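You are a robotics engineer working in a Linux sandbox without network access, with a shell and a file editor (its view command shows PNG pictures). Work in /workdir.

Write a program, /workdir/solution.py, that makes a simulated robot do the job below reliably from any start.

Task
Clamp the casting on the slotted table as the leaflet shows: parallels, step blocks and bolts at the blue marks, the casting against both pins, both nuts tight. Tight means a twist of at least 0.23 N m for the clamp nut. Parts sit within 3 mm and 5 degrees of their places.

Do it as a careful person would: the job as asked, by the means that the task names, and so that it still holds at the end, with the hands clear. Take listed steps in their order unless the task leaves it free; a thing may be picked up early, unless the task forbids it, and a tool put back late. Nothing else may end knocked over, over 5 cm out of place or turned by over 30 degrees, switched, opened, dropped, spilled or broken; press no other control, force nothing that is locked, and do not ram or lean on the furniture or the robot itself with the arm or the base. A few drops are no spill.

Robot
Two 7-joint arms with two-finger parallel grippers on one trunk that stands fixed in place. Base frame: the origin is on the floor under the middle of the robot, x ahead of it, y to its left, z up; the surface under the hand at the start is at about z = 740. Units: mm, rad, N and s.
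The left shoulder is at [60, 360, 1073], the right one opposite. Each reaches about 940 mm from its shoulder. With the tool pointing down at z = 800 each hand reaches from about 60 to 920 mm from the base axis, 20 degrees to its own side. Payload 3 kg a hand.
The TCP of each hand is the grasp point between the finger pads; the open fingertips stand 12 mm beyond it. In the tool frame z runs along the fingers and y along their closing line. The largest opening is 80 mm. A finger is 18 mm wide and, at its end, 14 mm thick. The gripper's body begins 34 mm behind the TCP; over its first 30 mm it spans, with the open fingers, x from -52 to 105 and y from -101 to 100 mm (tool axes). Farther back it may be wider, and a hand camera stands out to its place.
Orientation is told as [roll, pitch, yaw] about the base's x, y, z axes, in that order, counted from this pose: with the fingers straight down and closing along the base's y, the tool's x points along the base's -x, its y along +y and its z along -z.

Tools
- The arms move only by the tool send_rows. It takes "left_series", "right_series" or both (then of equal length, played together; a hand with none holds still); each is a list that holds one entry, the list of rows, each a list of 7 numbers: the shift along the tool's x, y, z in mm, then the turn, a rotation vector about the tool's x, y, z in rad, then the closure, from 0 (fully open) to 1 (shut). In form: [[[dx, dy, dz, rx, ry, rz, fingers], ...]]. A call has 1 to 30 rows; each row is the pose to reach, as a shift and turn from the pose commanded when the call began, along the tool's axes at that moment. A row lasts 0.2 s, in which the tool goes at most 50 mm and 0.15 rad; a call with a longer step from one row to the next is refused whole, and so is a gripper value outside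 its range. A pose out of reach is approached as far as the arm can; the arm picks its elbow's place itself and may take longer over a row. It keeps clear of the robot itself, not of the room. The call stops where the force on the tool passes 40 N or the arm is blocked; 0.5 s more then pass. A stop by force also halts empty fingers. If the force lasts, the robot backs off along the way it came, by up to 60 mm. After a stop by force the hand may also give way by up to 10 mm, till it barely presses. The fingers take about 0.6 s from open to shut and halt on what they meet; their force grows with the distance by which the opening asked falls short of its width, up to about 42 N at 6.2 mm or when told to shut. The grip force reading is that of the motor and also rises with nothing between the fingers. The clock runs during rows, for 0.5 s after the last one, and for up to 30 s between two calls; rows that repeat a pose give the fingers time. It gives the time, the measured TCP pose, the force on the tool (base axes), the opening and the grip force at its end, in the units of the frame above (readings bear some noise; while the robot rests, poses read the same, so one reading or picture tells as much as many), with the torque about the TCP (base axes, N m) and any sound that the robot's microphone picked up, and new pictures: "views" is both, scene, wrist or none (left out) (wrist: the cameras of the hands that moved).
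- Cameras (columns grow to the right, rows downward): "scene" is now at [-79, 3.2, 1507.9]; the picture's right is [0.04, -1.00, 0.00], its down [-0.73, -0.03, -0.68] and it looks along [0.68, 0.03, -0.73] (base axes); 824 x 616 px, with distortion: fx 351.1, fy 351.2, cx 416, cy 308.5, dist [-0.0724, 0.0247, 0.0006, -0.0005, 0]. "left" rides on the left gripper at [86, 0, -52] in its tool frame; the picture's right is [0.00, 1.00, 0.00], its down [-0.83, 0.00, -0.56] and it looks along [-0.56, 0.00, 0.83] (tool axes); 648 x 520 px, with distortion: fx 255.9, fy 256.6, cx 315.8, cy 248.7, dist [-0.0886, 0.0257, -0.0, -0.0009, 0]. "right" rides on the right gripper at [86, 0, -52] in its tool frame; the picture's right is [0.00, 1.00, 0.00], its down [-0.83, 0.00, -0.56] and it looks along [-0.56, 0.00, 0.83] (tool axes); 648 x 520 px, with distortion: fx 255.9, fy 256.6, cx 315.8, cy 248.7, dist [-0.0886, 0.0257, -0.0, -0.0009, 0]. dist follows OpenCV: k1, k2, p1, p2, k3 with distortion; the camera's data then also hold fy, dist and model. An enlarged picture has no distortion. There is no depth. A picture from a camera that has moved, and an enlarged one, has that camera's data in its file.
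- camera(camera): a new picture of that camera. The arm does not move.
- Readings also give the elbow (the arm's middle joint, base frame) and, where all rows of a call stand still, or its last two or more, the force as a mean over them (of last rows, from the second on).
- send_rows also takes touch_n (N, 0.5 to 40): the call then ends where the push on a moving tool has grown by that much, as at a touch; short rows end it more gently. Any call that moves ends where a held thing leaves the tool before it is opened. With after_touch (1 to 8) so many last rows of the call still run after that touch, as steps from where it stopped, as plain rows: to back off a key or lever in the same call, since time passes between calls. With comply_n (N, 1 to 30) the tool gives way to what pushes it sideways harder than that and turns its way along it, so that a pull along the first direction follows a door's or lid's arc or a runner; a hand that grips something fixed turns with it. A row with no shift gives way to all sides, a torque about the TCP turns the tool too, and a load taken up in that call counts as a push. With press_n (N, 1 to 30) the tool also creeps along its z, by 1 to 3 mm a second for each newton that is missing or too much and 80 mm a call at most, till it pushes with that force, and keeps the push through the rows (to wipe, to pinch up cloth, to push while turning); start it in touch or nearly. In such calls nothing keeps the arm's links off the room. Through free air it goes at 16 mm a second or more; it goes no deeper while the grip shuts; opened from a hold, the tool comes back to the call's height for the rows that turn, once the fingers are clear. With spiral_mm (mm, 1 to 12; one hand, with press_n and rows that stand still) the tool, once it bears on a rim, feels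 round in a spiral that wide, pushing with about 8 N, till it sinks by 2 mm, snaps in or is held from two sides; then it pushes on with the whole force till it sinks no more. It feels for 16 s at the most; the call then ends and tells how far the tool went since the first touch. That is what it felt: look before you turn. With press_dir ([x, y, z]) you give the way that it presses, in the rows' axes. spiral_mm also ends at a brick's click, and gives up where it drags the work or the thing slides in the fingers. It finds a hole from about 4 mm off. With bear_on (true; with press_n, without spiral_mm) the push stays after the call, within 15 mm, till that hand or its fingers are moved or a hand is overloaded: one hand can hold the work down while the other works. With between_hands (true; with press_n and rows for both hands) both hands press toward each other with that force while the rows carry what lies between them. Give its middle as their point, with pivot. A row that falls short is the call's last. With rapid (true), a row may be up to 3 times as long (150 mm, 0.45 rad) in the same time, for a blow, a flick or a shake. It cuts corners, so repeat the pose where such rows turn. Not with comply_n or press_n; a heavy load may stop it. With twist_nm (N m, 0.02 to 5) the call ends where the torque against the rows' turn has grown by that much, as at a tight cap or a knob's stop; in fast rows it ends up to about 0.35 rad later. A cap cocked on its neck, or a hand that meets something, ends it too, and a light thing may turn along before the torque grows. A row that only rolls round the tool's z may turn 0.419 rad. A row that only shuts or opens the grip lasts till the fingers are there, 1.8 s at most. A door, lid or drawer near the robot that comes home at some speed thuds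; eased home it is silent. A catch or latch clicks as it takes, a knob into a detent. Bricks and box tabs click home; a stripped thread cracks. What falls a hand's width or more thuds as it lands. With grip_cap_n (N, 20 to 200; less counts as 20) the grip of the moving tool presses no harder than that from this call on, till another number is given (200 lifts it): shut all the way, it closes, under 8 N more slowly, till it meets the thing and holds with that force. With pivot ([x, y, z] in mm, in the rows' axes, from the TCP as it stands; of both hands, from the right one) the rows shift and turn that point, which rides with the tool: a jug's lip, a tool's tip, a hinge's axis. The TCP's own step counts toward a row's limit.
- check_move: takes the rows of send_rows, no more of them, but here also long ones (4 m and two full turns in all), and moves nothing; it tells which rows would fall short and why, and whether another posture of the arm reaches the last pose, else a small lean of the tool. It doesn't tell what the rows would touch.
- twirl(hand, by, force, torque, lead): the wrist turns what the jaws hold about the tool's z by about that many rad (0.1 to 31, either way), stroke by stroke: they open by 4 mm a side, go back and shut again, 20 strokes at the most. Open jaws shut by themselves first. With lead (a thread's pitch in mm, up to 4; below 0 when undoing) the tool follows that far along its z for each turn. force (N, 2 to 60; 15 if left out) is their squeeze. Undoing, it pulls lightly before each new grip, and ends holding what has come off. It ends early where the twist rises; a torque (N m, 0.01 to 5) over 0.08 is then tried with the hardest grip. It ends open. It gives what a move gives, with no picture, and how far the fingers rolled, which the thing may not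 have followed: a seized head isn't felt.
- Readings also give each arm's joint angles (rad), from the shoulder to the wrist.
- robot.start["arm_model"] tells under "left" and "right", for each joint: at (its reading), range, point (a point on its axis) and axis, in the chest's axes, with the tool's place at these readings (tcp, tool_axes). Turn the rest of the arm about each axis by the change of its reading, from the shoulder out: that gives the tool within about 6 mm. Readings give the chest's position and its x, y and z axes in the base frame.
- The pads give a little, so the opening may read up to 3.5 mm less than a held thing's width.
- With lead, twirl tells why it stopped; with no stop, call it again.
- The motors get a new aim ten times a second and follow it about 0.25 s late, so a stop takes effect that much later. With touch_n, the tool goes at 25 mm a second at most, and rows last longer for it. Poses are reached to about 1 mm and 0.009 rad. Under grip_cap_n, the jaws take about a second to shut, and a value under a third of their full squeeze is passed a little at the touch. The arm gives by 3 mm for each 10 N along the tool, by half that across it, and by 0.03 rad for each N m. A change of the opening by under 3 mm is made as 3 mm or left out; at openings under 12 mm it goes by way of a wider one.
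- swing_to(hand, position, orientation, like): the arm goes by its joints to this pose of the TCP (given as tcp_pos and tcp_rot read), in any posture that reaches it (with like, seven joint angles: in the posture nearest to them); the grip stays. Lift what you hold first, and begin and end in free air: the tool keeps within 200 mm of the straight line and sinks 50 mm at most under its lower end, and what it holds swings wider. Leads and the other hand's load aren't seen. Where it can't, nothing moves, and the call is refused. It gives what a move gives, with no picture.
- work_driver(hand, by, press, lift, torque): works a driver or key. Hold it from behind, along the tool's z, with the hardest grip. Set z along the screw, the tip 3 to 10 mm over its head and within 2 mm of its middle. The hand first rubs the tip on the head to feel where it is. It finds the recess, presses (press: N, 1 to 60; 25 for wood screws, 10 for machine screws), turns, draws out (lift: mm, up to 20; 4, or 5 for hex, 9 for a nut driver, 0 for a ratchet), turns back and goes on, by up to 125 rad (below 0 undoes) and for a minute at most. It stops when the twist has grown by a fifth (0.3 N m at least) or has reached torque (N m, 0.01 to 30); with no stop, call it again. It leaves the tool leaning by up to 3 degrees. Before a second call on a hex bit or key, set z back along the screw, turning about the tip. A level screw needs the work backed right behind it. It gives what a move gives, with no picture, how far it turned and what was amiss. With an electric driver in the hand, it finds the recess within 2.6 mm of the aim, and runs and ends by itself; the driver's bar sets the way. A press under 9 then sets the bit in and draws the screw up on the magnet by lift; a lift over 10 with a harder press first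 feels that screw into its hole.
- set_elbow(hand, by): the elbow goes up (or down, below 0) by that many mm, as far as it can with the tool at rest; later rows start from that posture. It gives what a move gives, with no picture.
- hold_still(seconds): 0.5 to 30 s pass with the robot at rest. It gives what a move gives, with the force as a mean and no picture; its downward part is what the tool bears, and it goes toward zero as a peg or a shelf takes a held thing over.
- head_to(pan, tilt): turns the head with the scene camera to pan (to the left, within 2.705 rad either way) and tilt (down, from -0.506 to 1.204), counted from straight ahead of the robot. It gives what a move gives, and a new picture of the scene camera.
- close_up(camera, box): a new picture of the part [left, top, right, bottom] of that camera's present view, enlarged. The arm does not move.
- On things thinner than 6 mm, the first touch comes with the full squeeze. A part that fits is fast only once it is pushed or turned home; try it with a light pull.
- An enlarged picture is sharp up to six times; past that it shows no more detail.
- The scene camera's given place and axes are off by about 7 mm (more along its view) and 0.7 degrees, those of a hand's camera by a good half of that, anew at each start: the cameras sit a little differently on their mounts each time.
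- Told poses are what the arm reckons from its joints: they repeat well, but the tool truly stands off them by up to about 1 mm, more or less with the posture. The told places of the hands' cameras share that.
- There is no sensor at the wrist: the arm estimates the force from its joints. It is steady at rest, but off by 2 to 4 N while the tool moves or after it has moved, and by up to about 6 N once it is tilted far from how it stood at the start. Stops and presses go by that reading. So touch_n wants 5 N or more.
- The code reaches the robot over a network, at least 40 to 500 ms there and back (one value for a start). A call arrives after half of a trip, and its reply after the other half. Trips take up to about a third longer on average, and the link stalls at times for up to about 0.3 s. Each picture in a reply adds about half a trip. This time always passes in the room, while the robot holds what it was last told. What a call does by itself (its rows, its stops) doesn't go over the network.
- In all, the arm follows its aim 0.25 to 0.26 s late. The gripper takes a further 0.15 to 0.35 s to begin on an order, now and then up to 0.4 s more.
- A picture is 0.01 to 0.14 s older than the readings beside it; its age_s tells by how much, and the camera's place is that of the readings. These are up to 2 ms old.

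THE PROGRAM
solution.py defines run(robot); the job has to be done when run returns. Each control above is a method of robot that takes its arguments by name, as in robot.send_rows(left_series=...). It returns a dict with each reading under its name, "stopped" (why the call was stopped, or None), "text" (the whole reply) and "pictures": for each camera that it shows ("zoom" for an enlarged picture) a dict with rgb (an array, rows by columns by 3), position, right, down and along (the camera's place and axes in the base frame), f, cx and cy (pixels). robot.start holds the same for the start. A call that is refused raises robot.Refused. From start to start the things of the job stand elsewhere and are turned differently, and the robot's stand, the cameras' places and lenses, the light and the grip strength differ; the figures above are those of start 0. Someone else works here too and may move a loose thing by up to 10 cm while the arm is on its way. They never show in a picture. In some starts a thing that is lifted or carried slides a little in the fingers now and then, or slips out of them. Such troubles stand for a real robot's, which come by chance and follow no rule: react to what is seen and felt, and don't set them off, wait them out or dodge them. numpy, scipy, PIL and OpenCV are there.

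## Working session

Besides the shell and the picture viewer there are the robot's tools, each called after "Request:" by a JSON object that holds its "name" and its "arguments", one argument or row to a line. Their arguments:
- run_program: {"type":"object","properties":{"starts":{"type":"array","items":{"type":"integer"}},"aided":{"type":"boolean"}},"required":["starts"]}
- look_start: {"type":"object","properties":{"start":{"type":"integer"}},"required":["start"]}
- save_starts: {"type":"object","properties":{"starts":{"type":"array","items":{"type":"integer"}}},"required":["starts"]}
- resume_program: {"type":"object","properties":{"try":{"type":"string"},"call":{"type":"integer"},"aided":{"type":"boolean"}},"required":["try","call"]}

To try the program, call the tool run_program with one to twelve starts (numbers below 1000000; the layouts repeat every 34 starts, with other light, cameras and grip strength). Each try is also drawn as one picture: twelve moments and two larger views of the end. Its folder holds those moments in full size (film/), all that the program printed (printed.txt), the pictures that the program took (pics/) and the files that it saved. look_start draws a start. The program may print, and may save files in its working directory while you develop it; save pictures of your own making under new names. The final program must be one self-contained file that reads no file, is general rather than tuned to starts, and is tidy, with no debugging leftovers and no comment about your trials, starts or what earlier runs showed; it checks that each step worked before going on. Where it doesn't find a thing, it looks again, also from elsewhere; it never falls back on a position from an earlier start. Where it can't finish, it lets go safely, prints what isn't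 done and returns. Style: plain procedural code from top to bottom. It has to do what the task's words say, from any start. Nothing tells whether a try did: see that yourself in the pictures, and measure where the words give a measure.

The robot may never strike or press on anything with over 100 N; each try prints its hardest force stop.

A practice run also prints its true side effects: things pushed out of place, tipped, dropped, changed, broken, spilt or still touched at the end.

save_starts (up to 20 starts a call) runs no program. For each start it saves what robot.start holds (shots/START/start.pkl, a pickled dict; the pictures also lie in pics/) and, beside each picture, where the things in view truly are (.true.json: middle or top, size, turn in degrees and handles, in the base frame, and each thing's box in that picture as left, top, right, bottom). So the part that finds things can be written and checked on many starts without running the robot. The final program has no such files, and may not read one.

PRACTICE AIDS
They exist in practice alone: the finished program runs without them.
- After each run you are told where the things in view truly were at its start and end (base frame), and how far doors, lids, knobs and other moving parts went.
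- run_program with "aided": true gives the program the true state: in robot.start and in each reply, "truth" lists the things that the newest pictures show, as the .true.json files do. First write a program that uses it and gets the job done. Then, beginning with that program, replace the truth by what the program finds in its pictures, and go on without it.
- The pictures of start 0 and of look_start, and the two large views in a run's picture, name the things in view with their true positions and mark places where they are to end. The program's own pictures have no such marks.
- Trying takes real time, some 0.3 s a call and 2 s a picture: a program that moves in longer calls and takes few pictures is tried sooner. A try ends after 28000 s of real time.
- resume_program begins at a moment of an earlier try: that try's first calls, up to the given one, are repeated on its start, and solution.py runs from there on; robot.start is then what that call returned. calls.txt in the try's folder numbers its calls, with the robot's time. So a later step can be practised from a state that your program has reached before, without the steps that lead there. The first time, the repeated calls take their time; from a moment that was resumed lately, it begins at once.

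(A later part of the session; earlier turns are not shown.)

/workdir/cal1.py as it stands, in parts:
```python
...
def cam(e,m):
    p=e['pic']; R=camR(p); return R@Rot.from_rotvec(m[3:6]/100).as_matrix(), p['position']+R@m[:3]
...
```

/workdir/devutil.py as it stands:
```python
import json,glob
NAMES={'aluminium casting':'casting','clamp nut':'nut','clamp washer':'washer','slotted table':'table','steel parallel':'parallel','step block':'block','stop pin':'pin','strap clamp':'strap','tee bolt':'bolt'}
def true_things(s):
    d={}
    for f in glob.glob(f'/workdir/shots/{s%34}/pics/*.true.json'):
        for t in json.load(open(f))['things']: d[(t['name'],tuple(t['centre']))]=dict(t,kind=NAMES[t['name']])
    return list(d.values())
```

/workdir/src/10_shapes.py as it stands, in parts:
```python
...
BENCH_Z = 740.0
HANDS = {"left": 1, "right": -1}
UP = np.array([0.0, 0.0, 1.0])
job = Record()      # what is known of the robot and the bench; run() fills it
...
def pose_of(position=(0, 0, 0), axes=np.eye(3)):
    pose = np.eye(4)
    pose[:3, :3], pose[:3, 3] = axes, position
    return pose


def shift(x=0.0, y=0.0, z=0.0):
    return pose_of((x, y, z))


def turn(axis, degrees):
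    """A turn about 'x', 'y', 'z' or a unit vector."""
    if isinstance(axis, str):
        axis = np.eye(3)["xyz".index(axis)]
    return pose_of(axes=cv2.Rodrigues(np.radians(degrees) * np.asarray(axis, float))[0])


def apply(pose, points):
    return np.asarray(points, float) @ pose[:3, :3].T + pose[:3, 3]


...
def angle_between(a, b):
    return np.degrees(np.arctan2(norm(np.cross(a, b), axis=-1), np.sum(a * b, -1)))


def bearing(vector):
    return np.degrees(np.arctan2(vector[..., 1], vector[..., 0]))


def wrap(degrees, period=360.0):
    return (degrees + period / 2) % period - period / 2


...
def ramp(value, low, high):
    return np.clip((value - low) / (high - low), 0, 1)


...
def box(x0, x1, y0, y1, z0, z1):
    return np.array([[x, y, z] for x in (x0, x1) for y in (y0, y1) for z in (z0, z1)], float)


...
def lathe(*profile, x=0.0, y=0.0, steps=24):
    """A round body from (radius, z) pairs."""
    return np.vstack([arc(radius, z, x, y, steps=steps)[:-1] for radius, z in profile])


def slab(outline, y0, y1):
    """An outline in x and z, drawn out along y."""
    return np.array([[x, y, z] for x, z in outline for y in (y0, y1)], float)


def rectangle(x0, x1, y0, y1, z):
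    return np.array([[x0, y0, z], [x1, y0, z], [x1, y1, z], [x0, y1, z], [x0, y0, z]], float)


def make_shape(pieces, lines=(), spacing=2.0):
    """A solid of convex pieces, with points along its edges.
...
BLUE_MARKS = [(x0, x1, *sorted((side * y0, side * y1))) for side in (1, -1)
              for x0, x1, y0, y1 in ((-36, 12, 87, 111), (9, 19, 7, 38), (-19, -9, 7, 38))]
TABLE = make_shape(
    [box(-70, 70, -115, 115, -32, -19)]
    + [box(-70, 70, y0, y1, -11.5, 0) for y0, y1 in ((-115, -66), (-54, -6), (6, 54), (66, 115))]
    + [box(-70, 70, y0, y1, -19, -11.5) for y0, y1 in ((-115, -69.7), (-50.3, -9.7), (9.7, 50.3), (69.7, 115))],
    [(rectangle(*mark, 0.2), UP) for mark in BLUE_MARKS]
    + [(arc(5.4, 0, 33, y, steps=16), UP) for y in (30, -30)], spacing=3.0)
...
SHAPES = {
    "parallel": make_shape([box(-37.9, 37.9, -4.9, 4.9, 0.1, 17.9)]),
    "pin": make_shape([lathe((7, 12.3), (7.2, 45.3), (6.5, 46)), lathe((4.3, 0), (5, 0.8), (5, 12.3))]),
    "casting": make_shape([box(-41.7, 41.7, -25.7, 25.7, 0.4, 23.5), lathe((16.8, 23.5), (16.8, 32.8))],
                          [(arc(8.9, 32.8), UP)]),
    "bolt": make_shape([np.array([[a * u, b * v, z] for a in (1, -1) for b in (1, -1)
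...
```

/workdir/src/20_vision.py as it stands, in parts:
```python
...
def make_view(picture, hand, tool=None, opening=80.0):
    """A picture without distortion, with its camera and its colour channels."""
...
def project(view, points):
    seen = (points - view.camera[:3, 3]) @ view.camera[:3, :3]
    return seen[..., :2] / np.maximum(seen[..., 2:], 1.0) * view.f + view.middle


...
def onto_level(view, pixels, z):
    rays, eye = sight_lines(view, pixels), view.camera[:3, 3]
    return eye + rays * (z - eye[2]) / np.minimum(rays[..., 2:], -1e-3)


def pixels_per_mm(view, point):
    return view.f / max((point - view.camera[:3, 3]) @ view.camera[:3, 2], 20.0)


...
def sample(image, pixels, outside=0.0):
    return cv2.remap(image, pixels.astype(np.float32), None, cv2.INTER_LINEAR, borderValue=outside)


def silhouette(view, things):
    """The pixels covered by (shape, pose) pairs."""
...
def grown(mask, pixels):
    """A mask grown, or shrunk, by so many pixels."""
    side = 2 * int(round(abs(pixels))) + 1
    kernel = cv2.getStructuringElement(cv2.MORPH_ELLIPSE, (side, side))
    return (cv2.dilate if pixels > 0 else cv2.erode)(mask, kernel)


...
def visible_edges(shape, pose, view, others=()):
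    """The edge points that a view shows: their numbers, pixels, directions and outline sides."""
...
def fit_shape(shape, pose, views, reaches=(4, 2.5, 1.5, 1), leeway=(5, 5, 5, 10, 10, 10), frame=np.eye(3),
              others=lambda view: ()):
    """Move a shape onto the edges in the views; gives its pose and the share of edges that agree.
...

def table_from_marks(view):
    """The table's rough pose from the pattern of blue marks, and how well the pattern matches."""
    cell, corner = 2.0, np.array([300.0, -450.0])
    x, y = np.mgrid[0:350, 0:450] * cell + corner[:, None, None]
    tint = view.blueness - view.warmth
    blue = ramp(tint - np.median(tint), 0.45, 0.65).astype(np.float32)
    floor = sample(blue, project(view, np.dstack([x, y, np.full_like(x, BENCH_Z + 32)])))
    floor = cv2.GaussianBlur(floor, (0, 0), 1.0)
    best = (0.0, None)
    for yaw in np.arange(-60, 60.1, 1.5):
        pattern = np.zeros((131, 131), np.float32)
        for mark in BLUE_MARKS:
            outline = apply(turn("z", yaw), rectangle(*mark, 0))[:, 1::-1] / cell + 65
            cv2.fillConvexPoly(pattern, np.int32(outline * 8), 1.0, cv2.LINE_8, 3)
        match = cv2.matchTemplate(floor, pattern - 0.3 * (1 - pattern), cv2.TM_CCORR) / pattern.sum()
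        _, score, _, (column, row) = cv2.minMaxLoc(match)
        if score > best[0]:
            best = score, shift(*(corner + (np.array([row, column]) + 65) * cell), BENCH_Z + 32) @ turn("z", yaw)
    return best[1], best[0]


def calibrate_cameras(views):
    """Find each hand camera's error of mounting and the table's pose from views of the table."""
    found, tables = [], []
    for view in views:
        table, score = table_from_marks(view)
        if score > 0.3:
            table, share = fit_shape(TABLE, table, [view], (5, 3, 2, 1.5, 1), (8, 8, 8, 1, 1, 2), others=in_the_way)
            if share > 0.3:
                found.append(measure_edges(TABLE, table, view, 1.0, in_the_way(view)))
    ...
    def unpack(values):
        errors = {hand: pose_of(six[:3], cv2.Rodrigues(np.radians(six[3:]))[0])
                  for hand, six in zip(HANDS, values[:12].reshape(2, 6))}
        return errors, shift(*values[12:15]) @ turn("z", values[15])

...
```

```bash
cd /workdir; python3 - <<'EOF'
from cal0 import *
import cal1
X=pickle.load(open('cal0.pkl','rb')); M,Rt,tt,_=cal1.unpack(X)
e=[e for e in L if e['tag']=='leaflet' and 'dist' in e['pic']][0]; p=e['pic']; R,c=cal1.cam(e,M['right'])
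uv=np.array([[1403,697],[1721,712],[1701,904],[1426,912]],float)-[1296,520]
K=np.array([[p['f'],0,p['cx']],[0,p['fy'],p['cy']],[0,0,1]]); n=cv2.undistortPoints(uv[:,None],K,np.array(p['dist']))[:,0]; d=np.c_[n,np.ones(4)]@R.T
B=c+d[:2]*((740-c[2])/d[:2,2])[:,None]; w=B[1]-B[0]; print(B,np.linalg.norm(w)); w/=np.linalg.norm(w)
t=c+d[2]*((B[1]-c)@w/(d[2]@w)); print('top',t,t-B[1],np.linalg.norm(t-B[1]))
EOF
cat > src/25_find.py <<'EOF'


# ---------------------------------------------------------------- finding things

def match_on_level(view, evidence, z, outlines, yaws, middle, reach, against):
    """Find a flat pattern in an image of evidence; gives its pose and how well it matches."""
    cell = 2.0
    half = int(max(norm(outline, axis=1).max() for outline in outlines) / cell) + 10
    count = int(reach / cell) + half
    x, y = np.mgrid[-count:count + 1, -count:count + 1] * cell + np.asarray(middle)[:2, None, None]
    level = sample(evidence.astype(np.float32), project(view, np.dstack([x, y, np.full_like(x, z)])))
    level = cv2.GaussianBlur(level, (0, 0), 1.0)
    best = None, 0.0
    for yaw in yaws:
        pattern = np.zeros((2 * half + 1, 2 * half + 1), np.uint8)
        for outline in outlines:
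            cv2.fillConvexPoly(pattern, np.int32((apply(turn("z", yaw), outline)[:, 1::-1] / cell + half) * 8), 1, 8, 3)
        rim = grown(pattern, 8) - pattern
        weights = np.float32(pattern / pattern.sum() - against * (rim / rim.sum()))
        _, score, _, (column, row) = cv2.minMaxLoc(cv2.matchTemplate(level, weights, cv2.TM_CCORR))
        if score > best[1]:
            best = shift(x[row + half, 0], y[0, column + half], z) @ turn("z", yaw), score
    return best


def table_from_marks(view):
    tint = view.blueness - view.warmth
    return match_on_level(view, ramp(tint - np.median(tint), 0.45, 0.65), BENCH_Z + 32,
                          [rectangle(*mark, 0) for mark in BLUE_MARKS], np.arange(-60, 60.1, 1.5), (650, 0), 300, 0.7)


def learn_mat_colour(views):
    """The green mat's colour as each camera sees it, from the views of the table."""
    for hand in HANDS:
        colours = np.vstack([np.c_[view.warmth[around], view.blueness[around]] for view in views if view.hand == hand
                             for around in [grown(silhouette(view, [(TABLE, job.table)]), 8) == 0]])
        greenest = np.percentile(colours[:, 0], 20)
        job.mat_colour[hand] = np.median(colours[abs(colours[:, 0] - greenest) < 0.07], 0)


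def off_mat(view):
    return ramp(view.warmth - job.mat_colour[view.hand][0], 0.07, 0.15)


def find_tray(side, views):
    """The wooden tray on one side of the table."""
    view = views[0]
    wood = ramp(view.warmth - job.mat_colour[view.hand][0], 0.2, 0.33)
    tray, score = match_on_level(view, wood, BENCH_Z + 12, [rectangle(-150, 150, -110, 110, 0)],
                                 np.arange(-45, 45.1, 2), job.table[:3, 3] + [0, 290 * HANDS[side], 0], 130, 0.7)
    if score > 0.4:
        tray, share = fit_shape(TRAY_BOARD, tray, views, (8, 5, 3, 2, 1.5), (8, 8, 0.3, 0.05, 0.05, 3))
        if share > 0.3:
            job.trays[side] = tray
    return side in job.trays


def find_leaflet(view):
    """The leaflet that stands behind the table, from the line on which its paper meets the mat."""
    warmth, blueness = job.mat_colour[view.hand]
    paper = off_mat(view) * ramp(view.blueness - blueness, -0.22, -0.12)
    paper *= ramp(view.light - np.median(view.light[off_mat(view) < 0.5]), 0.0, 0.25)
    paper = cv2.morphologyEx(np.float32(paper), cv2.MORPH_CLOSE, np.ones((45, 45)))
    count, labels, stats, _ = cv2.connectedComponentsWithStats(np.uint8(paper > 0.5))
    if count < 2:
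        return False
    rows, columns = np.nonzero(labels == 1 + stats[1:, cv2.CC_STAT_AREA].argmax())
    spots = onto_level(view, np.c_[columns, rows][::7].astype(float), BENCH_Z)
    best = 0, None
    for yaw in np.arange(-50, 50.1, 1):
        local = apply(turn("z", -yaw), spots)
        front = np.percentile(local[:, 0], 0.3)
        row = local[local[:, 0] < front + 12, 1]
        if len(row) > best[0]:
            best = len(row), turn("z", yaw) @ shift(front, (row.min() + row.max()) / 2, BENCH_Z), np.ptp(row)
    if best[2] > 200:
        job.leaflet = best[1]
    return job.leaflet is not None


def furniture():
    """What stands on the bench besides the parts, as (shape, pose) pairs."""
    things = [(TABLE, job.table)] + [(TRAYS[side], pose) for side, pose in job.trays.items()]
    return things + ([(LEAFLET, job.leaflet)] if job.leaflet is not None else [])


def mark_foreground(view):
    """Add to a view where it shows something other than mat and tray, and the features used in searching."""
    if hasattr(view, "foreground"):
        return
    scale = pixels_per_mm(view, onto_level(view, view.size / 2, BENCH_Z + 15))
    trays = silhouette(view, [(TRAYS[side], pose) for side, pose in job.trays.items()])
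    table = silhouette(view, [(TABLE, job.table)])
    blind = grown(silhouette(view, hand_in_view(view)), 6 + 0.03 * view.f)
    wood = (trays > table) & (blind == 0) & (view.warmth > job.mat_colour[view.hand][0] + 0.3)
    if view.hand not in job.wood_blueness and wood.sum() > 5000:
        job.wood_blueness[view.hand] = np.median(view.blueness[wood])
    tint = view.blueness - job.wood_blueness.get(view.hand, job.mat_colour[view.hand][1] - 0.3)
    small = cv2.resize(view.light, None, fx=0.25 / scale, fy=0.25 / scale, interpolation=cv2.INTER_AREA)
    around = cv2.blur(cv2.morphologyEx(small, cv2.MORPH_CLOSE, np.ones((17, 17))), (5, 5))
    view.shade = view.light - cv2.resize(around, tuple(view.size))
    view.brass = ramp(-tint, 0.12, 0.22)
    off_wood = np.maximum.reduce([ramp(tint, 0.1, 0.2), view.brass, ramp(-view.shade, 0.75, 1.05)])
    either = grown(trays, 1 + scale) > grown(trays, -1 - scale)
    foreground = np.where(either, np.minimum(off_mat(view), off_wood), np.where(trays, off_wood, off_mat(view)))
    view.known = (grown(table, 1 + scale) == 0) & (blind == 0)
    if job.leaflet is not None:
        view.known &= silhouette(view, [(LEAFLET, job.leaflet)]) == 0
    if job.bench is not None:
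        view.known &= (silhouette(view, [(job.bench, np.eye(4))]) | trays) > 0
    view.foreground = np.float32(foreground * view.known)

    spread = 1.6 * scale
    known = cv2.GaussianBlur(np.float32(view.known), (0, 0), spread)
    smooth = cv2.GaussianBlur(view.foreground, (0, 0), spread) / np.maximum(known, 0.05)
    falls = [-cv2.Sobel(smooth, cv2.CV_32F, *order) * known * spread * 2.5 / 8 for order in ((1, 0), (0, 1))]
    contrast = cv2.GaussianBlur(view.contrast, (0, 0), max(0.3, 0.35 * scale))
    dx, dy = (cv2.Sobel(contrast, cv2.CV_32F, *order) / 8 for order in ((1, 0), (0, 1)))
    power = np.sum(dx * dx + dy * dy, 2) + (0.025 / max(1.0, 0.6 * scale)) ** 2
    ridges = [cv2.GaussianBlur(np.sum(part, 2) / power, (0, 0), 0.8 * spread)
              for part in (dx * dx - dy * dy, 2 * dx * dy)]
    view.features = cv2.merge(falls + ridges).reshape(-1, 4)


def note_bench(views):
    """Widen the known extent of the bench by the mat that these views show."""
    spots = [] if job.bench is None else [job.bench.corners[:, :2]]
    for view in views:
        mat = cv2.morphologyEx(np.uint8(off_mat(view) < 0.3), cv2.MORPH_OPEN, np.ones((7, 7)))
        rows, columns = np.nonzero(mat[::3, ::3])
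        seen = onto_level(view, np.c_[columns, rows] * 3.0, BENCH_Z)[:, :2]
        spots.append(seen[norm(seen - job.table[:2, 3], axis=1) < 800])
    outline = cv2.approxPolyDP(cv2.convexHull(np.float32(np.vstack(spots))), 1.5, True)[:, 0]
    job.bench = make_shape([np.array([[x, y, z] for x, y in outline for z in (BENCH_Z - 1, BENCH_Z)])], spacing=500)


def resting_ways(kind):
    """The attitudes in which a part may lie, coarsely spaced."""
    faces, period = {
        "parallel": ([("x", 0), ("x", 90)], 180),
        "casting": ([("x", 0), ("x", 90), ("x", 180), ("y", 90)], 180),
        "block": ([("x", 0), ("x", 90), ("x", -90), ("y", 90), ("y", -131)], 360),
        "strap": ([("x", 0), ("x", 180), ("x", 90), ("x", -90)], 360),
        "pin": ([("x", 0), ("x", 180), ("x", 90)], 360),
        "bolt": ([("x", 0), ("x", 93)], 360),
        "washer": ([("x", 0), ("x", 30), ("x", 90)], 360),
        "nut": ([("x", tilt) for tilt in range(0, 181, 30)], 360),
    }[kind]
    ways = []
    for axis, tilt in faces:
        yaws = np.arange(0, period, 30 if kind in ("nut", "washer") else 12)
        if kind in ROUND and tilt in (0, 180):
            yaws = yaws[:7] if kind == "bolt" else yaws[:1]
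        ways += [turn("z", yaw) @ turn(axis, tilt) for yaw in yaws]
    return ways


def best_spot(shape, attitude, views, spots, levels):
    """Among spots for its middle and levels to rest on, where a part in this attitude matches the views best."""
    rise = -apply(attitude, shape.corners - shape.centre)[:, 2].min()
    places = np.array([np.c_[spots, np.full(len(spots), level + rise)] for level in levels]).reshape(-1, 3)
    middle = places.mean(0)
    pose = shift(*middle) @ attitude @ shift(*-shape.centre)
    scores = np.zeros(len(places))
    for view in views:
        seen, pixels, _, across, outline = visible_edges(shape, pose, view)
        if outline.sum() < 8:
            continue
        keep = slice(None, None, 1 + len(seen) // 70)
        lengths, pixels, across, outline = shape.lengths[seen][keep], pixels[keep], across[keep], outline[keep]
        rim, ridge = lengths * outline / max(lengths @ outline, 1), 0.6 * lengths / lengths.sum()
        weights = np.c_[across * rim[:, None], (across[:, 0] ** 2 - across[:, 1] ** 2) * ridge,
                        2 * across[:, 0] * across[:, 1] * ridge]
        at = np.rint((project(view, places) - project(view, middle))[:, None] + pixels).astype(int)
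        at = np.clip(at[..., 1], 0, view.size[1] - 1) * view.size[0] + np.clip(at[..., 0], 0, view.size[0] - 1)
        scores += view.features.take(at, axis=0).reshape(len(places), -1) @ np.float32(weights).ravel()
    best = scores.argmax()
    return scores[best] / len(views), shift(*places[best] - middle) @ pose


def likeness(kind, pose, views, others=()):
    """How well a part's outline and colour agree with the foreground of the views, from 0 to 1."""
    shape, fills, rims, colours = SHAPES[kind], [], [], []
    for view in views:
        scale = pixels_per_mm(view, pose[:3, 3])
        body = silhouette(view, [(shape, pose)])
        free = view.known & (grown(silhouette(view, others), scale) == 0)
        inside = (grown(body, -0.8 * scale) > 0) & free
        rim = (grown(body, 1 + 4 * scale) > grown(body, 1 + scale)) & free
        if inside.sum() > 20 and rim.sum() > 20:
            fills.append(view.foreground[inside].mean())
            rims.append(view.foreground[rim].mean())
            colours.append((view.brass[inside].mean(), np.median(view.shade[inside])))
    if not fills:
        return 0.7
    brass, shade = np.mean(colours, 0)
    if kind == "nut":
        colour = ramp(brass, 0.1, 0.4)
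    elif kind == "block":
        colour = ramp(-shade, 0.4, 0.7)
    elif kind in ("strap", "bolt"):
        colour = ramp(-brass, -0.5, -0.2)
    else:
        colour = ramp(-brass, -0.5, -0.2) * ramp(shade, -0.9, -0.6)
    return ramp(np.mean(fills), 0.3, 0.75) * (1 - 0.8 * np.mean(rims)) * colour


def search_part(kind, views, spots, others=()):
    """The best pose of a part whose middle is over one of the spots, and its grade."""
    shape = SHAPES[kind]
    levels = [BENCH_Z, BENCH_Z + 12] + [BENCH_Z + 20] * (kind in ("strap", "washer"))
    trials = sorted((best_spot(shape, way, views, spots, levels) for way in resting_ways(kind)), key=lambda t: -t[0])
    if trials[0][0] < 0.25:
        return trials[0][1], 0.0
    nudges = [np.eye(4), turn("z", 6), turn("z", -6)]
    nudges += [turn("z", yaw) @ turn("x", 13) @ turn("z", -yaw) for yaw in range(0, 360, 60)]
    nearby = np.mgrid[-3:3.1:1.5, -3:3.1:1.5].reshape(2, -1).T
    results = []
    for score, pose in trials[:4]:
        if score > 0.75 * trials[0][0]:
            middle, attitude = apply(pose, shape.centre), pose_of(axes=pose[:3, :3])
            foot = apply(pose, shape.corners)[:, 2].min()
            feet = sorted({*levels, *np.clip(foot + np.array([-8, -4, 4]), BENCH_Z, None)})
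            _, pose = max((best_spot(shape, nudge @ attitude, views, middle[:2] + nearby, feet) for nudge in nudges),
                          key=lambda t: t[0])
            pose, share = fit_shape(shape, pose, views, (3, 2.5, 2, 1.5, 1), others=lambda view: in_the_way(view, others))
            sunk = ramp(BENCH_Z - apply(pose, shape.corners)[:, 2].min(), 2, 5)
            results.append((pose, share * likeness(kind, pose, views, others) * (1 - sunk)))
    return max(results, key=lambda result: result[1])


def unexplained_patches(views, things):
    """Patches of the bench, as lists of spots, over which all views show something other than these things."""
    cell = 3.0
    x, y = np.mgrid[300:1050:cell, -750:750:cell]
    filled = np.zeros(x.shape, np.uint8)
    rests = [view.foreground * (1 - grown(silhouette(view, things), 1.5)) for view in views]
    for z in BENCH_Z + np.array([4, 10, 16, 23, 30]):
        pixels = [project(view, np.dstack([x, y, np.full_like(x, z)])) for view in views]
        filled |= np.min([sample(rest, at) for rest, at in zip(rests, pixels)], 0) > 0.55
    count, labels = cv2.connectedComponents(cv2.morphologyEx(filled, cv2.MORPH_OPEN, np.ones((2, 2)), anchor=(0, 0)))
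    patches = []
    for label in range(1, count):
        patch = np.uint8(labels == label)
        if 8 <= patch.sum() < 2500:
            inside = grown(cv2.morphologyEx(patch, cv2.MORPH_CLOSE, np.ones((5, 5))), 1) > 0
            patches.append(np.c_[x[inside], y[inside]])
    return patches


def find_parts(views, wanted, known):
    """Explain what the views show by parts of the wanted kinds; gives (kind, pose, grade) triples."""
    for view in views:
        mark_foreground(view)
    wanted, known, found, tried = list(wanted), list(known), [], set()
    for _ in range(3):
        offers = []
        for spots in unexplained_patches(views, known):
            if spots.tobytes() in tried:
                continue
            tried.add(spots.tobytes())
            spots = spots[::1 + len(spots) // 500]
            kinds = [kind for kind in FOOTPRINTS if kind in wanted and FOOTPRINTS[kind] < 9 * len(spots) + 2000 * (len(spots) > 240)]
            for kind in sorted(kinds, key=lambda kind: abs(np.log(2 * FOOTPRINTS[kind] / (9 * len(spots))))):
                offers.append((kind, *search_part(kind, views, spots, known)))
                if offers[-1][2] > 0.7:
                    break
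        for kind, pose, grade in sorted(offers, key=lambda offer: -offer[2]):
            if grade > 0.3 and kind in wanted and not any(overlap((SHAPES[kind], pose), thing) for thing in known):
                wanted.remove(kind)
                known.append((SHAPES[kind], pose))
                found.append((kind, pose, grade))
        if not offers or not wanted:
            break
    return found


def overlap(first, second):
    """Whether two (shape, pose) pairs claim the same space."""
    for (shape, pose), (other, other_pose) in ((first, second), (second, first)):
        points = apply(inv(other_pose) @ pose, shape.centre + 0.6 * (shape.points - shape.centre))
        inside = np.any([(points @ faces[:, :3].T + faces[:, 3]).max(1) < 0 for faces in other.planes], 0)
        if inside.mean() > 0.1:
            return True
    return False
EOF
python3 - <<'EOF'
s=open('/workdir/src/20_vision.py').read()
a=s.index('def table_from_marks'); b=s.index('def calibrate_cameras')
open('/workdir/src/20_vision.py','w').write(s[:a]+s[b:])
EOF
cat >> src/10_shapes.py <<'EOF'
ROUND = ("pin", "bolt", "washer", "nut")
FOOTPRINTS = {"casting": 2700, "strap": 1000, "block": 900, "parallel": 700, "nut": 450, "bolt": 250,
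              "washer": 300, "pin": 140}        # the least area of bench that each covers

# A tray has its origin in the middle of its top; on it are holders for bolt, pin, washer and strap.
TRAY_BOARD = make_shape([box(-150, 150, -110, 110, -12, 0)], spacing=4.0)
TRAYS = {side: make_shape(TRAY_BOARD.pieces + [lathe((radius, 0), (radius, height), x=x, y=y * sign, steps=12)
                                               for x, y, radius, height in ((-105, 25, 17.5, 8), (-105, 80, 11.5, 10),
                                                                            (-20, -55, 9, 8))]
                          + [box(-10, 10, 45 * sign + y - 4, 45 * sign + y + 4, 0, 8) for y in (-28, 28)], spacing=50)
         for side, sign in HANDS.items()}

# The leaflet leans back from its origin, the middle of its lower edge.
LEAFLET = make_shape([slab([(-3, 0), (-3, 5), (95, 220), (200, 0)], -170, 170)], spacing=50)
EOF
cat > t3.py <<'EOF'
from devutil import *
import pickle,time,sys,glob
exec(''.join(open(f).read() for f in ['src/10_shapes.py','src/20_vision.py','src/25_find.py']))
np.set_printoptions(precision=1,suppress=True,linewidth=160)
def in_the_way(v,o=()): return [(s,p,-.5) for s,p in o]
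def hand_in_view(v): return []
ims=[]
def draw(v,things):
    im=cv2.cvtColor(np.uint8(np.clip((v.light-3)*95,0,255)),cv2.COLOR_GRAY2BGR); im[...,1]=np.maximum(im[...,1]*.7,v.foreground*255); im[~v.known]//=3
    for s,p in things:
        for u in visible_edges(s,p,v)[1]: im[int(round(u[1])),int(round(u[0]))]=(0,0,255)
    return im[::-1,::-1]
for s in map(int,sys.argv[1:]):
    L=pickle.load(open(f'runs/005_start{s}/log.pkl','rb')); job.mount_error={}; job.mat_colour={}; job.wood_blueness={}; job.trays={}; job.leaflet=None; job.bench=None
    V=[make_view(e['pic'],e['hand']) for e in L if e['tag']=='table']; calibrate_cameras(V); learn_mat_colour(V); tr=true_things(s)
    for h in HANDS:
        t=time.time(); V=[make_view(e['pic'],e['hand']) for e in L if e['tag']=='survey' and e['hand']==h]
        find_tray(h,V); note_bench(V); T=job.trays[h]
        F=find_parts(V,list(SHAPES)*2,[]); print(s,h,len(F),round(time.time()-t,1),'s')
        for k,p,g in F:
            c=apply(p,SHAPES[k].centre); m=min(tr,key=lambda t:norm(c-t['centre'])); print('   ',k,round(g,2),'' if m['kind']==k else 'WRONG '+m['kind'],c-m['centre'],round(angle_between(p[:3,2],UP)),m['tilt'],round(wrap(bearing(p[:3,0])-m['yaw'])),apply(inv(T),m['centre']) if k in('bolt','strap','washer') else '')
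        ims+=[draw(v,[(SHAPES[k],p) for k,p,g in F]+[(TRAYS[h],T),(TRAY_BOARD,T)]) for v in V]
cv2.imwrite('m.png',np.vstack([np.hstack(ims[i:i+2]) for i in (0,2)]))
EOF
OMP_NUM_THREADS=1 python3 t3.py 15 5 8 14
```

```text
[[ 909.24 -156.67  740.  ]
 [ 841.96  267.86  740.  ]] 429.82733876023053
top [ 982.39  290.11 1002.51] [140.43  22.25 262.51] 298.54018680383575Traceback (most recent call last):
  File "/workdir/t3.py", line 19, in <module>
    F=find_parts(V,list(SHAPES)*2,[]); print(s,h,len(F),round(time.time()-t,1),'s')
  File "<string>", line 638, in find_parts
  File "<string>", line 506, in mark_foreground
cv2.error: OpenCV(4.12.0) /io/opencv/modules/core/src/merge.dispatch.cpp:130: error: (-215:Assertion failed) mv[i].size == mv[0].size && mv[i].depth() == depth in function 'merge'
```

```bash
cd /workdir && ls && cat src/10_shapes.py
```

```text
body.py
cal0.pkl
cal0.py
cal1.py
devutil.py
lib0.py
lm.py
m.png
m2.png
m3.png
meas.py
meas2.py
mont.py
pics
runs
shots
solution.py
src
start0
summ.py
t1.py
t2.py
t3.py
"""Clamp the casting on the slotted table, step by step as the leaflet shows.

The hand cameras are calibrated on the table's blue marks. Every part is found by
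fitting its shape to the edges in the pictures, gripped where the hand has room,
measured again in the fingers, set in its place and checked there.
Units are mm, N and degrees; poses are 4 x 4 matrices.
"""
import re
from types import SimpleNamespace as Record

import cv2
import numpy as np
from numpy.linalg import inv, norm
from scipy.optimize import least_squares
from scipy.spatial import ConvexHull
from scipy.spatial.transform import Rotation

cv2.setNumThreads(1)

BENCH_Z = 740.0
HANDS = {"left": 1, "right": -1}
UP = np.array([0.0, 0.0, 1.0])

job = Record()      # what is known of the robot and the bench; run() fills it


class Trouble(Exception):
    """A step did not work out."""


# ---------------------------------------------------------------- poses

def pose_of(position=(0, 0, 0), axes=np.eye(3)):
    pose = np.eye(4)
    pose[:3, :3], pose[:3, 3] = axes, position
    return pose


def shift(x=0.0, y=0.0, z=0.0):
    return pose_of((x, y, z))


def turn(axis, degrees):
    """A turn about 'x', 'y', 'z' or a unit vector."""
    if isinstance(axis, str):
        axis = np.eye(3)["xyz".index(axis)]
    return pose_of(axes=cv2.Rodrigues(np.radians(degrees) * np.asarray(axis, float))[0])


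def apply(pose, points):
    return np.asarray(points, float) @ pose[:3, :3].T + pose[:3, 3]


def turned_about(pose, point, rotation):
    return shift(*point) @ rotation @ shift(*-np.asarray(point)) @ pose


def unit(vectors):
    return vectors / np.maximum(norm(vectors, axis=-1, keepdims=True), 1e-9)


def angle_between(a, b):
    return np.degrees(np.arctan2(norm(np.cross(a, b), axis=-1), np.sum(a * b, -1)))


def bearing(vector):
    return np.degrees(np.arctan2(vector[..., 1], vector[..., 0]))


def wrap(degrees, period=360.0):
    return (degrees + period / 2) % period - period / 2


def aligning(a, b):
    """The shortest turn that takes direction a to direction b."""
    return turn(unit(np.cross(a, b)), angle_between(a, b))


def ramp(value, low, high):
    return np.clip((value - low) / (high - low), 0, 1)


# ---------------------------------------------------------------- shapes

def box(x0, x1, y0, y1, z0, z1):
    return np.array([[x, y, z] for x in (x0, x1) for y in (y0, y1) for z in (z0, z1)], float)


def arc(radius, z, x=0.0, y=0.0, start=0, end=360, steps=24):
    angles = np.radians(np.linspace(start, end, steps + 1))
    return np.c_[x + radius * np.cos(angles), y + radius * np.sin(angles), np.full(steps + 1, z)]


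def lathe(*profile, x=0.0, y=0.0, steps=24):
    """A round body from (radius, z) pairs."""
    return np.vstack([arc(radius, z, x, y, steps=steps)[:-1] for radius, z in profile])


def slab(outline, y0, y1):
    """An outline in x and z, drawn out along y."""
    return np.array([[x, y, z] for x, z in outline for y in (y0, y1)], float)


def rectangle(x0, x1, y0, y1, z):
    return np.array([[x0, y0, z], [x1, y0, z], [x1, y1, z], [x0, y1, z], [x0, y0, z]], float)


def make_shape(pieces, lines=(), spacing=2.0):
    """A solid of convex pieces, with points along its edges.

    lines are (polyline, face normal) pairs: rims of holes and painted marks.
    Soft edges lie on round faces and show only where they form the outline.
    """
    hulls = [ConvexHull(piece) for piece in pieces]
    planes = [np.unique(hull.equations.round(5), axis=0) for hull in hulls]
    edges = []
    for index, hull in enumerate(hulls):
        normals = hull.equations[:, :3]
        for face, neighbours in enumerate(hull.neighbors):
            for corner, other in enumerate(neighbours):
                if other > face and normals[face] @ normals[other] < 0.9999:
                    a, b = hull.points[np.delete(hull.simplices[face], corner)]
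                    edges.append((a, b, normals[face], normals[other], index))
    for line, normal in lines:
        edges += [(a, b, normal, normal, -1) for a, b in zip(line, line[1:])]
    rows = []
    for a, b, first, second, index in edges:
        count = max(1, int(norm(b - a) / spacing))
        rows += [np.r_[a + (b - a) * (k + 0.5) / count, unit(b - a), first, second, norm(b - a) / count, index]
                 for k in range(count)]
    rows = np.array(rows)
    for index, faces in enumerate(planes):
        seam = (rows[:, :3] @ faces[:, :3].T + faces[:, 3]).max(1) < 0.02
        rows = rows[~seam | (rows[:, 13] == index) | (rows[:, 13] < 0)]
    corners = np.vstack(pieces)
    centre = (corners.min(0) + corners.max(0)) / 2
    return Record(pieces=pieces, planes=planes, corners=corners, centre=centre,
                  radius=norm(corners - centre, axis=1).max(), points=rows[:, :3], tangents=rows[:, 3:6],
                  first=rows[:, 6:9], second=rows[:, 9:12], lengths=rows[:, 12],
                  soft=(np.sum(rows[:, 6:9] * rows[:, 9:12], 1) > 0.94) & (rows[:, 13] >= 0))


# The slotted table: origin in the middle of its top, x along the slots toward the pin holes.
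BLUE_MARKS = [(x0, x1, *sorted((side * y0, side * y1))) for side in (1, -1)
              for x0, x1, y0, y1 in ((-36, 12, 87, 111), (9, 19, 7, 38), (-19, -9, 7, 38))]
TABLE = make_shape(
    [box(-70, 70, -115, 115, -32, -19)]
    + [box(-70, 70, y0, y1, -11.5, 0) for y0, y1 in ((-115, -66), (-54, -6), (6, 54), (66, 115))]
    + [box(-70, 70, y0, y1, -19, -11.5) for y0, y1 in ((-115, -69.7), (-50.3, -9.7), (9.7, 50.3), (69.7, 115))],
    [(rectangle(*mark, 0.2), UP) for mark in BLUE_MARKS]
    + [(arc(5.4, 0, 33, y, steps=16), UP) for y in (30, -30)], spacing=3.0)

# The parts stand upright on their origins.
SHAPES = {
    "parallel": make_shape([box(-37.9, 37.9, -4.9, 4.9, 0.1, 17.9)]),
    "pin": make_shape([lathe((7, 12.3), (7.2, 45.3), (6.5, 46)), lathe((4.3, 0), (5, 0.8), (5, 12.3))]),
    "casting": make_shape([box(-41.7, 41.7, -25.7, 25.7, 0.4, 23.5), lathe((16.8, 23.5), (16.8, 32.8))],
                          [(arc(8.9, 32.8), UP)]),
    "bolt": make_shape([np.array([[a * u, b * v, z] for a in (1, -1) for b in (1, -1)
                                  for u, v in ((8.8, 6.8), (6.8, 8.8)) for z in (0.1, 5.9)]),
                        lathe((4.9, 5.9), (4.9, 86), (4, 87))]),
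    "block": make_shape([box(0, 23.9, -11.9, 11.9, 0.1, 41.9), box(-12, 0, -11.9, 11.9, 0.1, 27.9),
                         box(-23.9, -12, -11.9, 11.9, 0.1, 13.9)]),
    "strap": make_shape([slab([(38.9, 0.1), (38.9, 12.9), (-25.5, 12.9), (-38.9, 5.8), (-38.9, 0.1)], -12.9, 12.9)],
                        [(np.vstack([arc(5.8, z, 1.4, 0, -90, 90, 8), arc(5.8, z, -14.2, 0, 90, 270, 8),
                                     [[1.4, -5.8, z]]]), normal) for z, normal in ((12.9, UP), (0.1, -UP))]),
    "washer": make_shape([lathe((12.4, 0.3), (12.4, 4.7), steps=32)], [(arc(5.4, 4.5), UP), (arc(5.4, 0.5), -UP)]),
    "nut": make_shape([lathe((14.2, 3.7), (14.2, 15.7), steps=32), lathe((11.9, 0.1), (11.9, 3.7), steps=32)],
                      [(arc(5.2, 15.8), UP), (arc(5.2, 0.1), -UP)]),
}
ROUND = ("pin", "bolt", "washer", "nut")
FOOTPRINTS = {"casting": 2700, "strap": 1000, "block": 900, "parallel": 700, "nut": 450, "bolt": 250,
              "washer": 300, "pin": 140}        # the least area of bench that each covers

# A tray has its origin in the middle of its top; on it are holders for bolt, pin, washer and strap.
TRAY_BOARD = make_shape([box(-150, 150, -110, 110, -12, 0)], spacing=4.0)
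TRAYS = {side: make_shape(TRAY_BOARD.pieces + [lathe((radius, 0), (radius, height), x=x, y=y * sign, steps=12)
                                               for x, y, radius, height in ((-105, 25, 17.5, 8), (-105, 80, 11.5, 10),
                                                                            (-20, -55, 9, 8))]
                          + [box(-10, 10, 45 * sign + y - 4, 45 * sign + y + 4, 0, 8) for y in (-28, 28)], spacing=50)
         for side, sign in HANDS.items()}

# The leaflet leans back from its origin, the middle of its lower edge.
LEAFLET = make_shape([slab([(-3, 0), (-3, 5), (95, 220), (200, 0)], -170, 170)], spacing=50)
```

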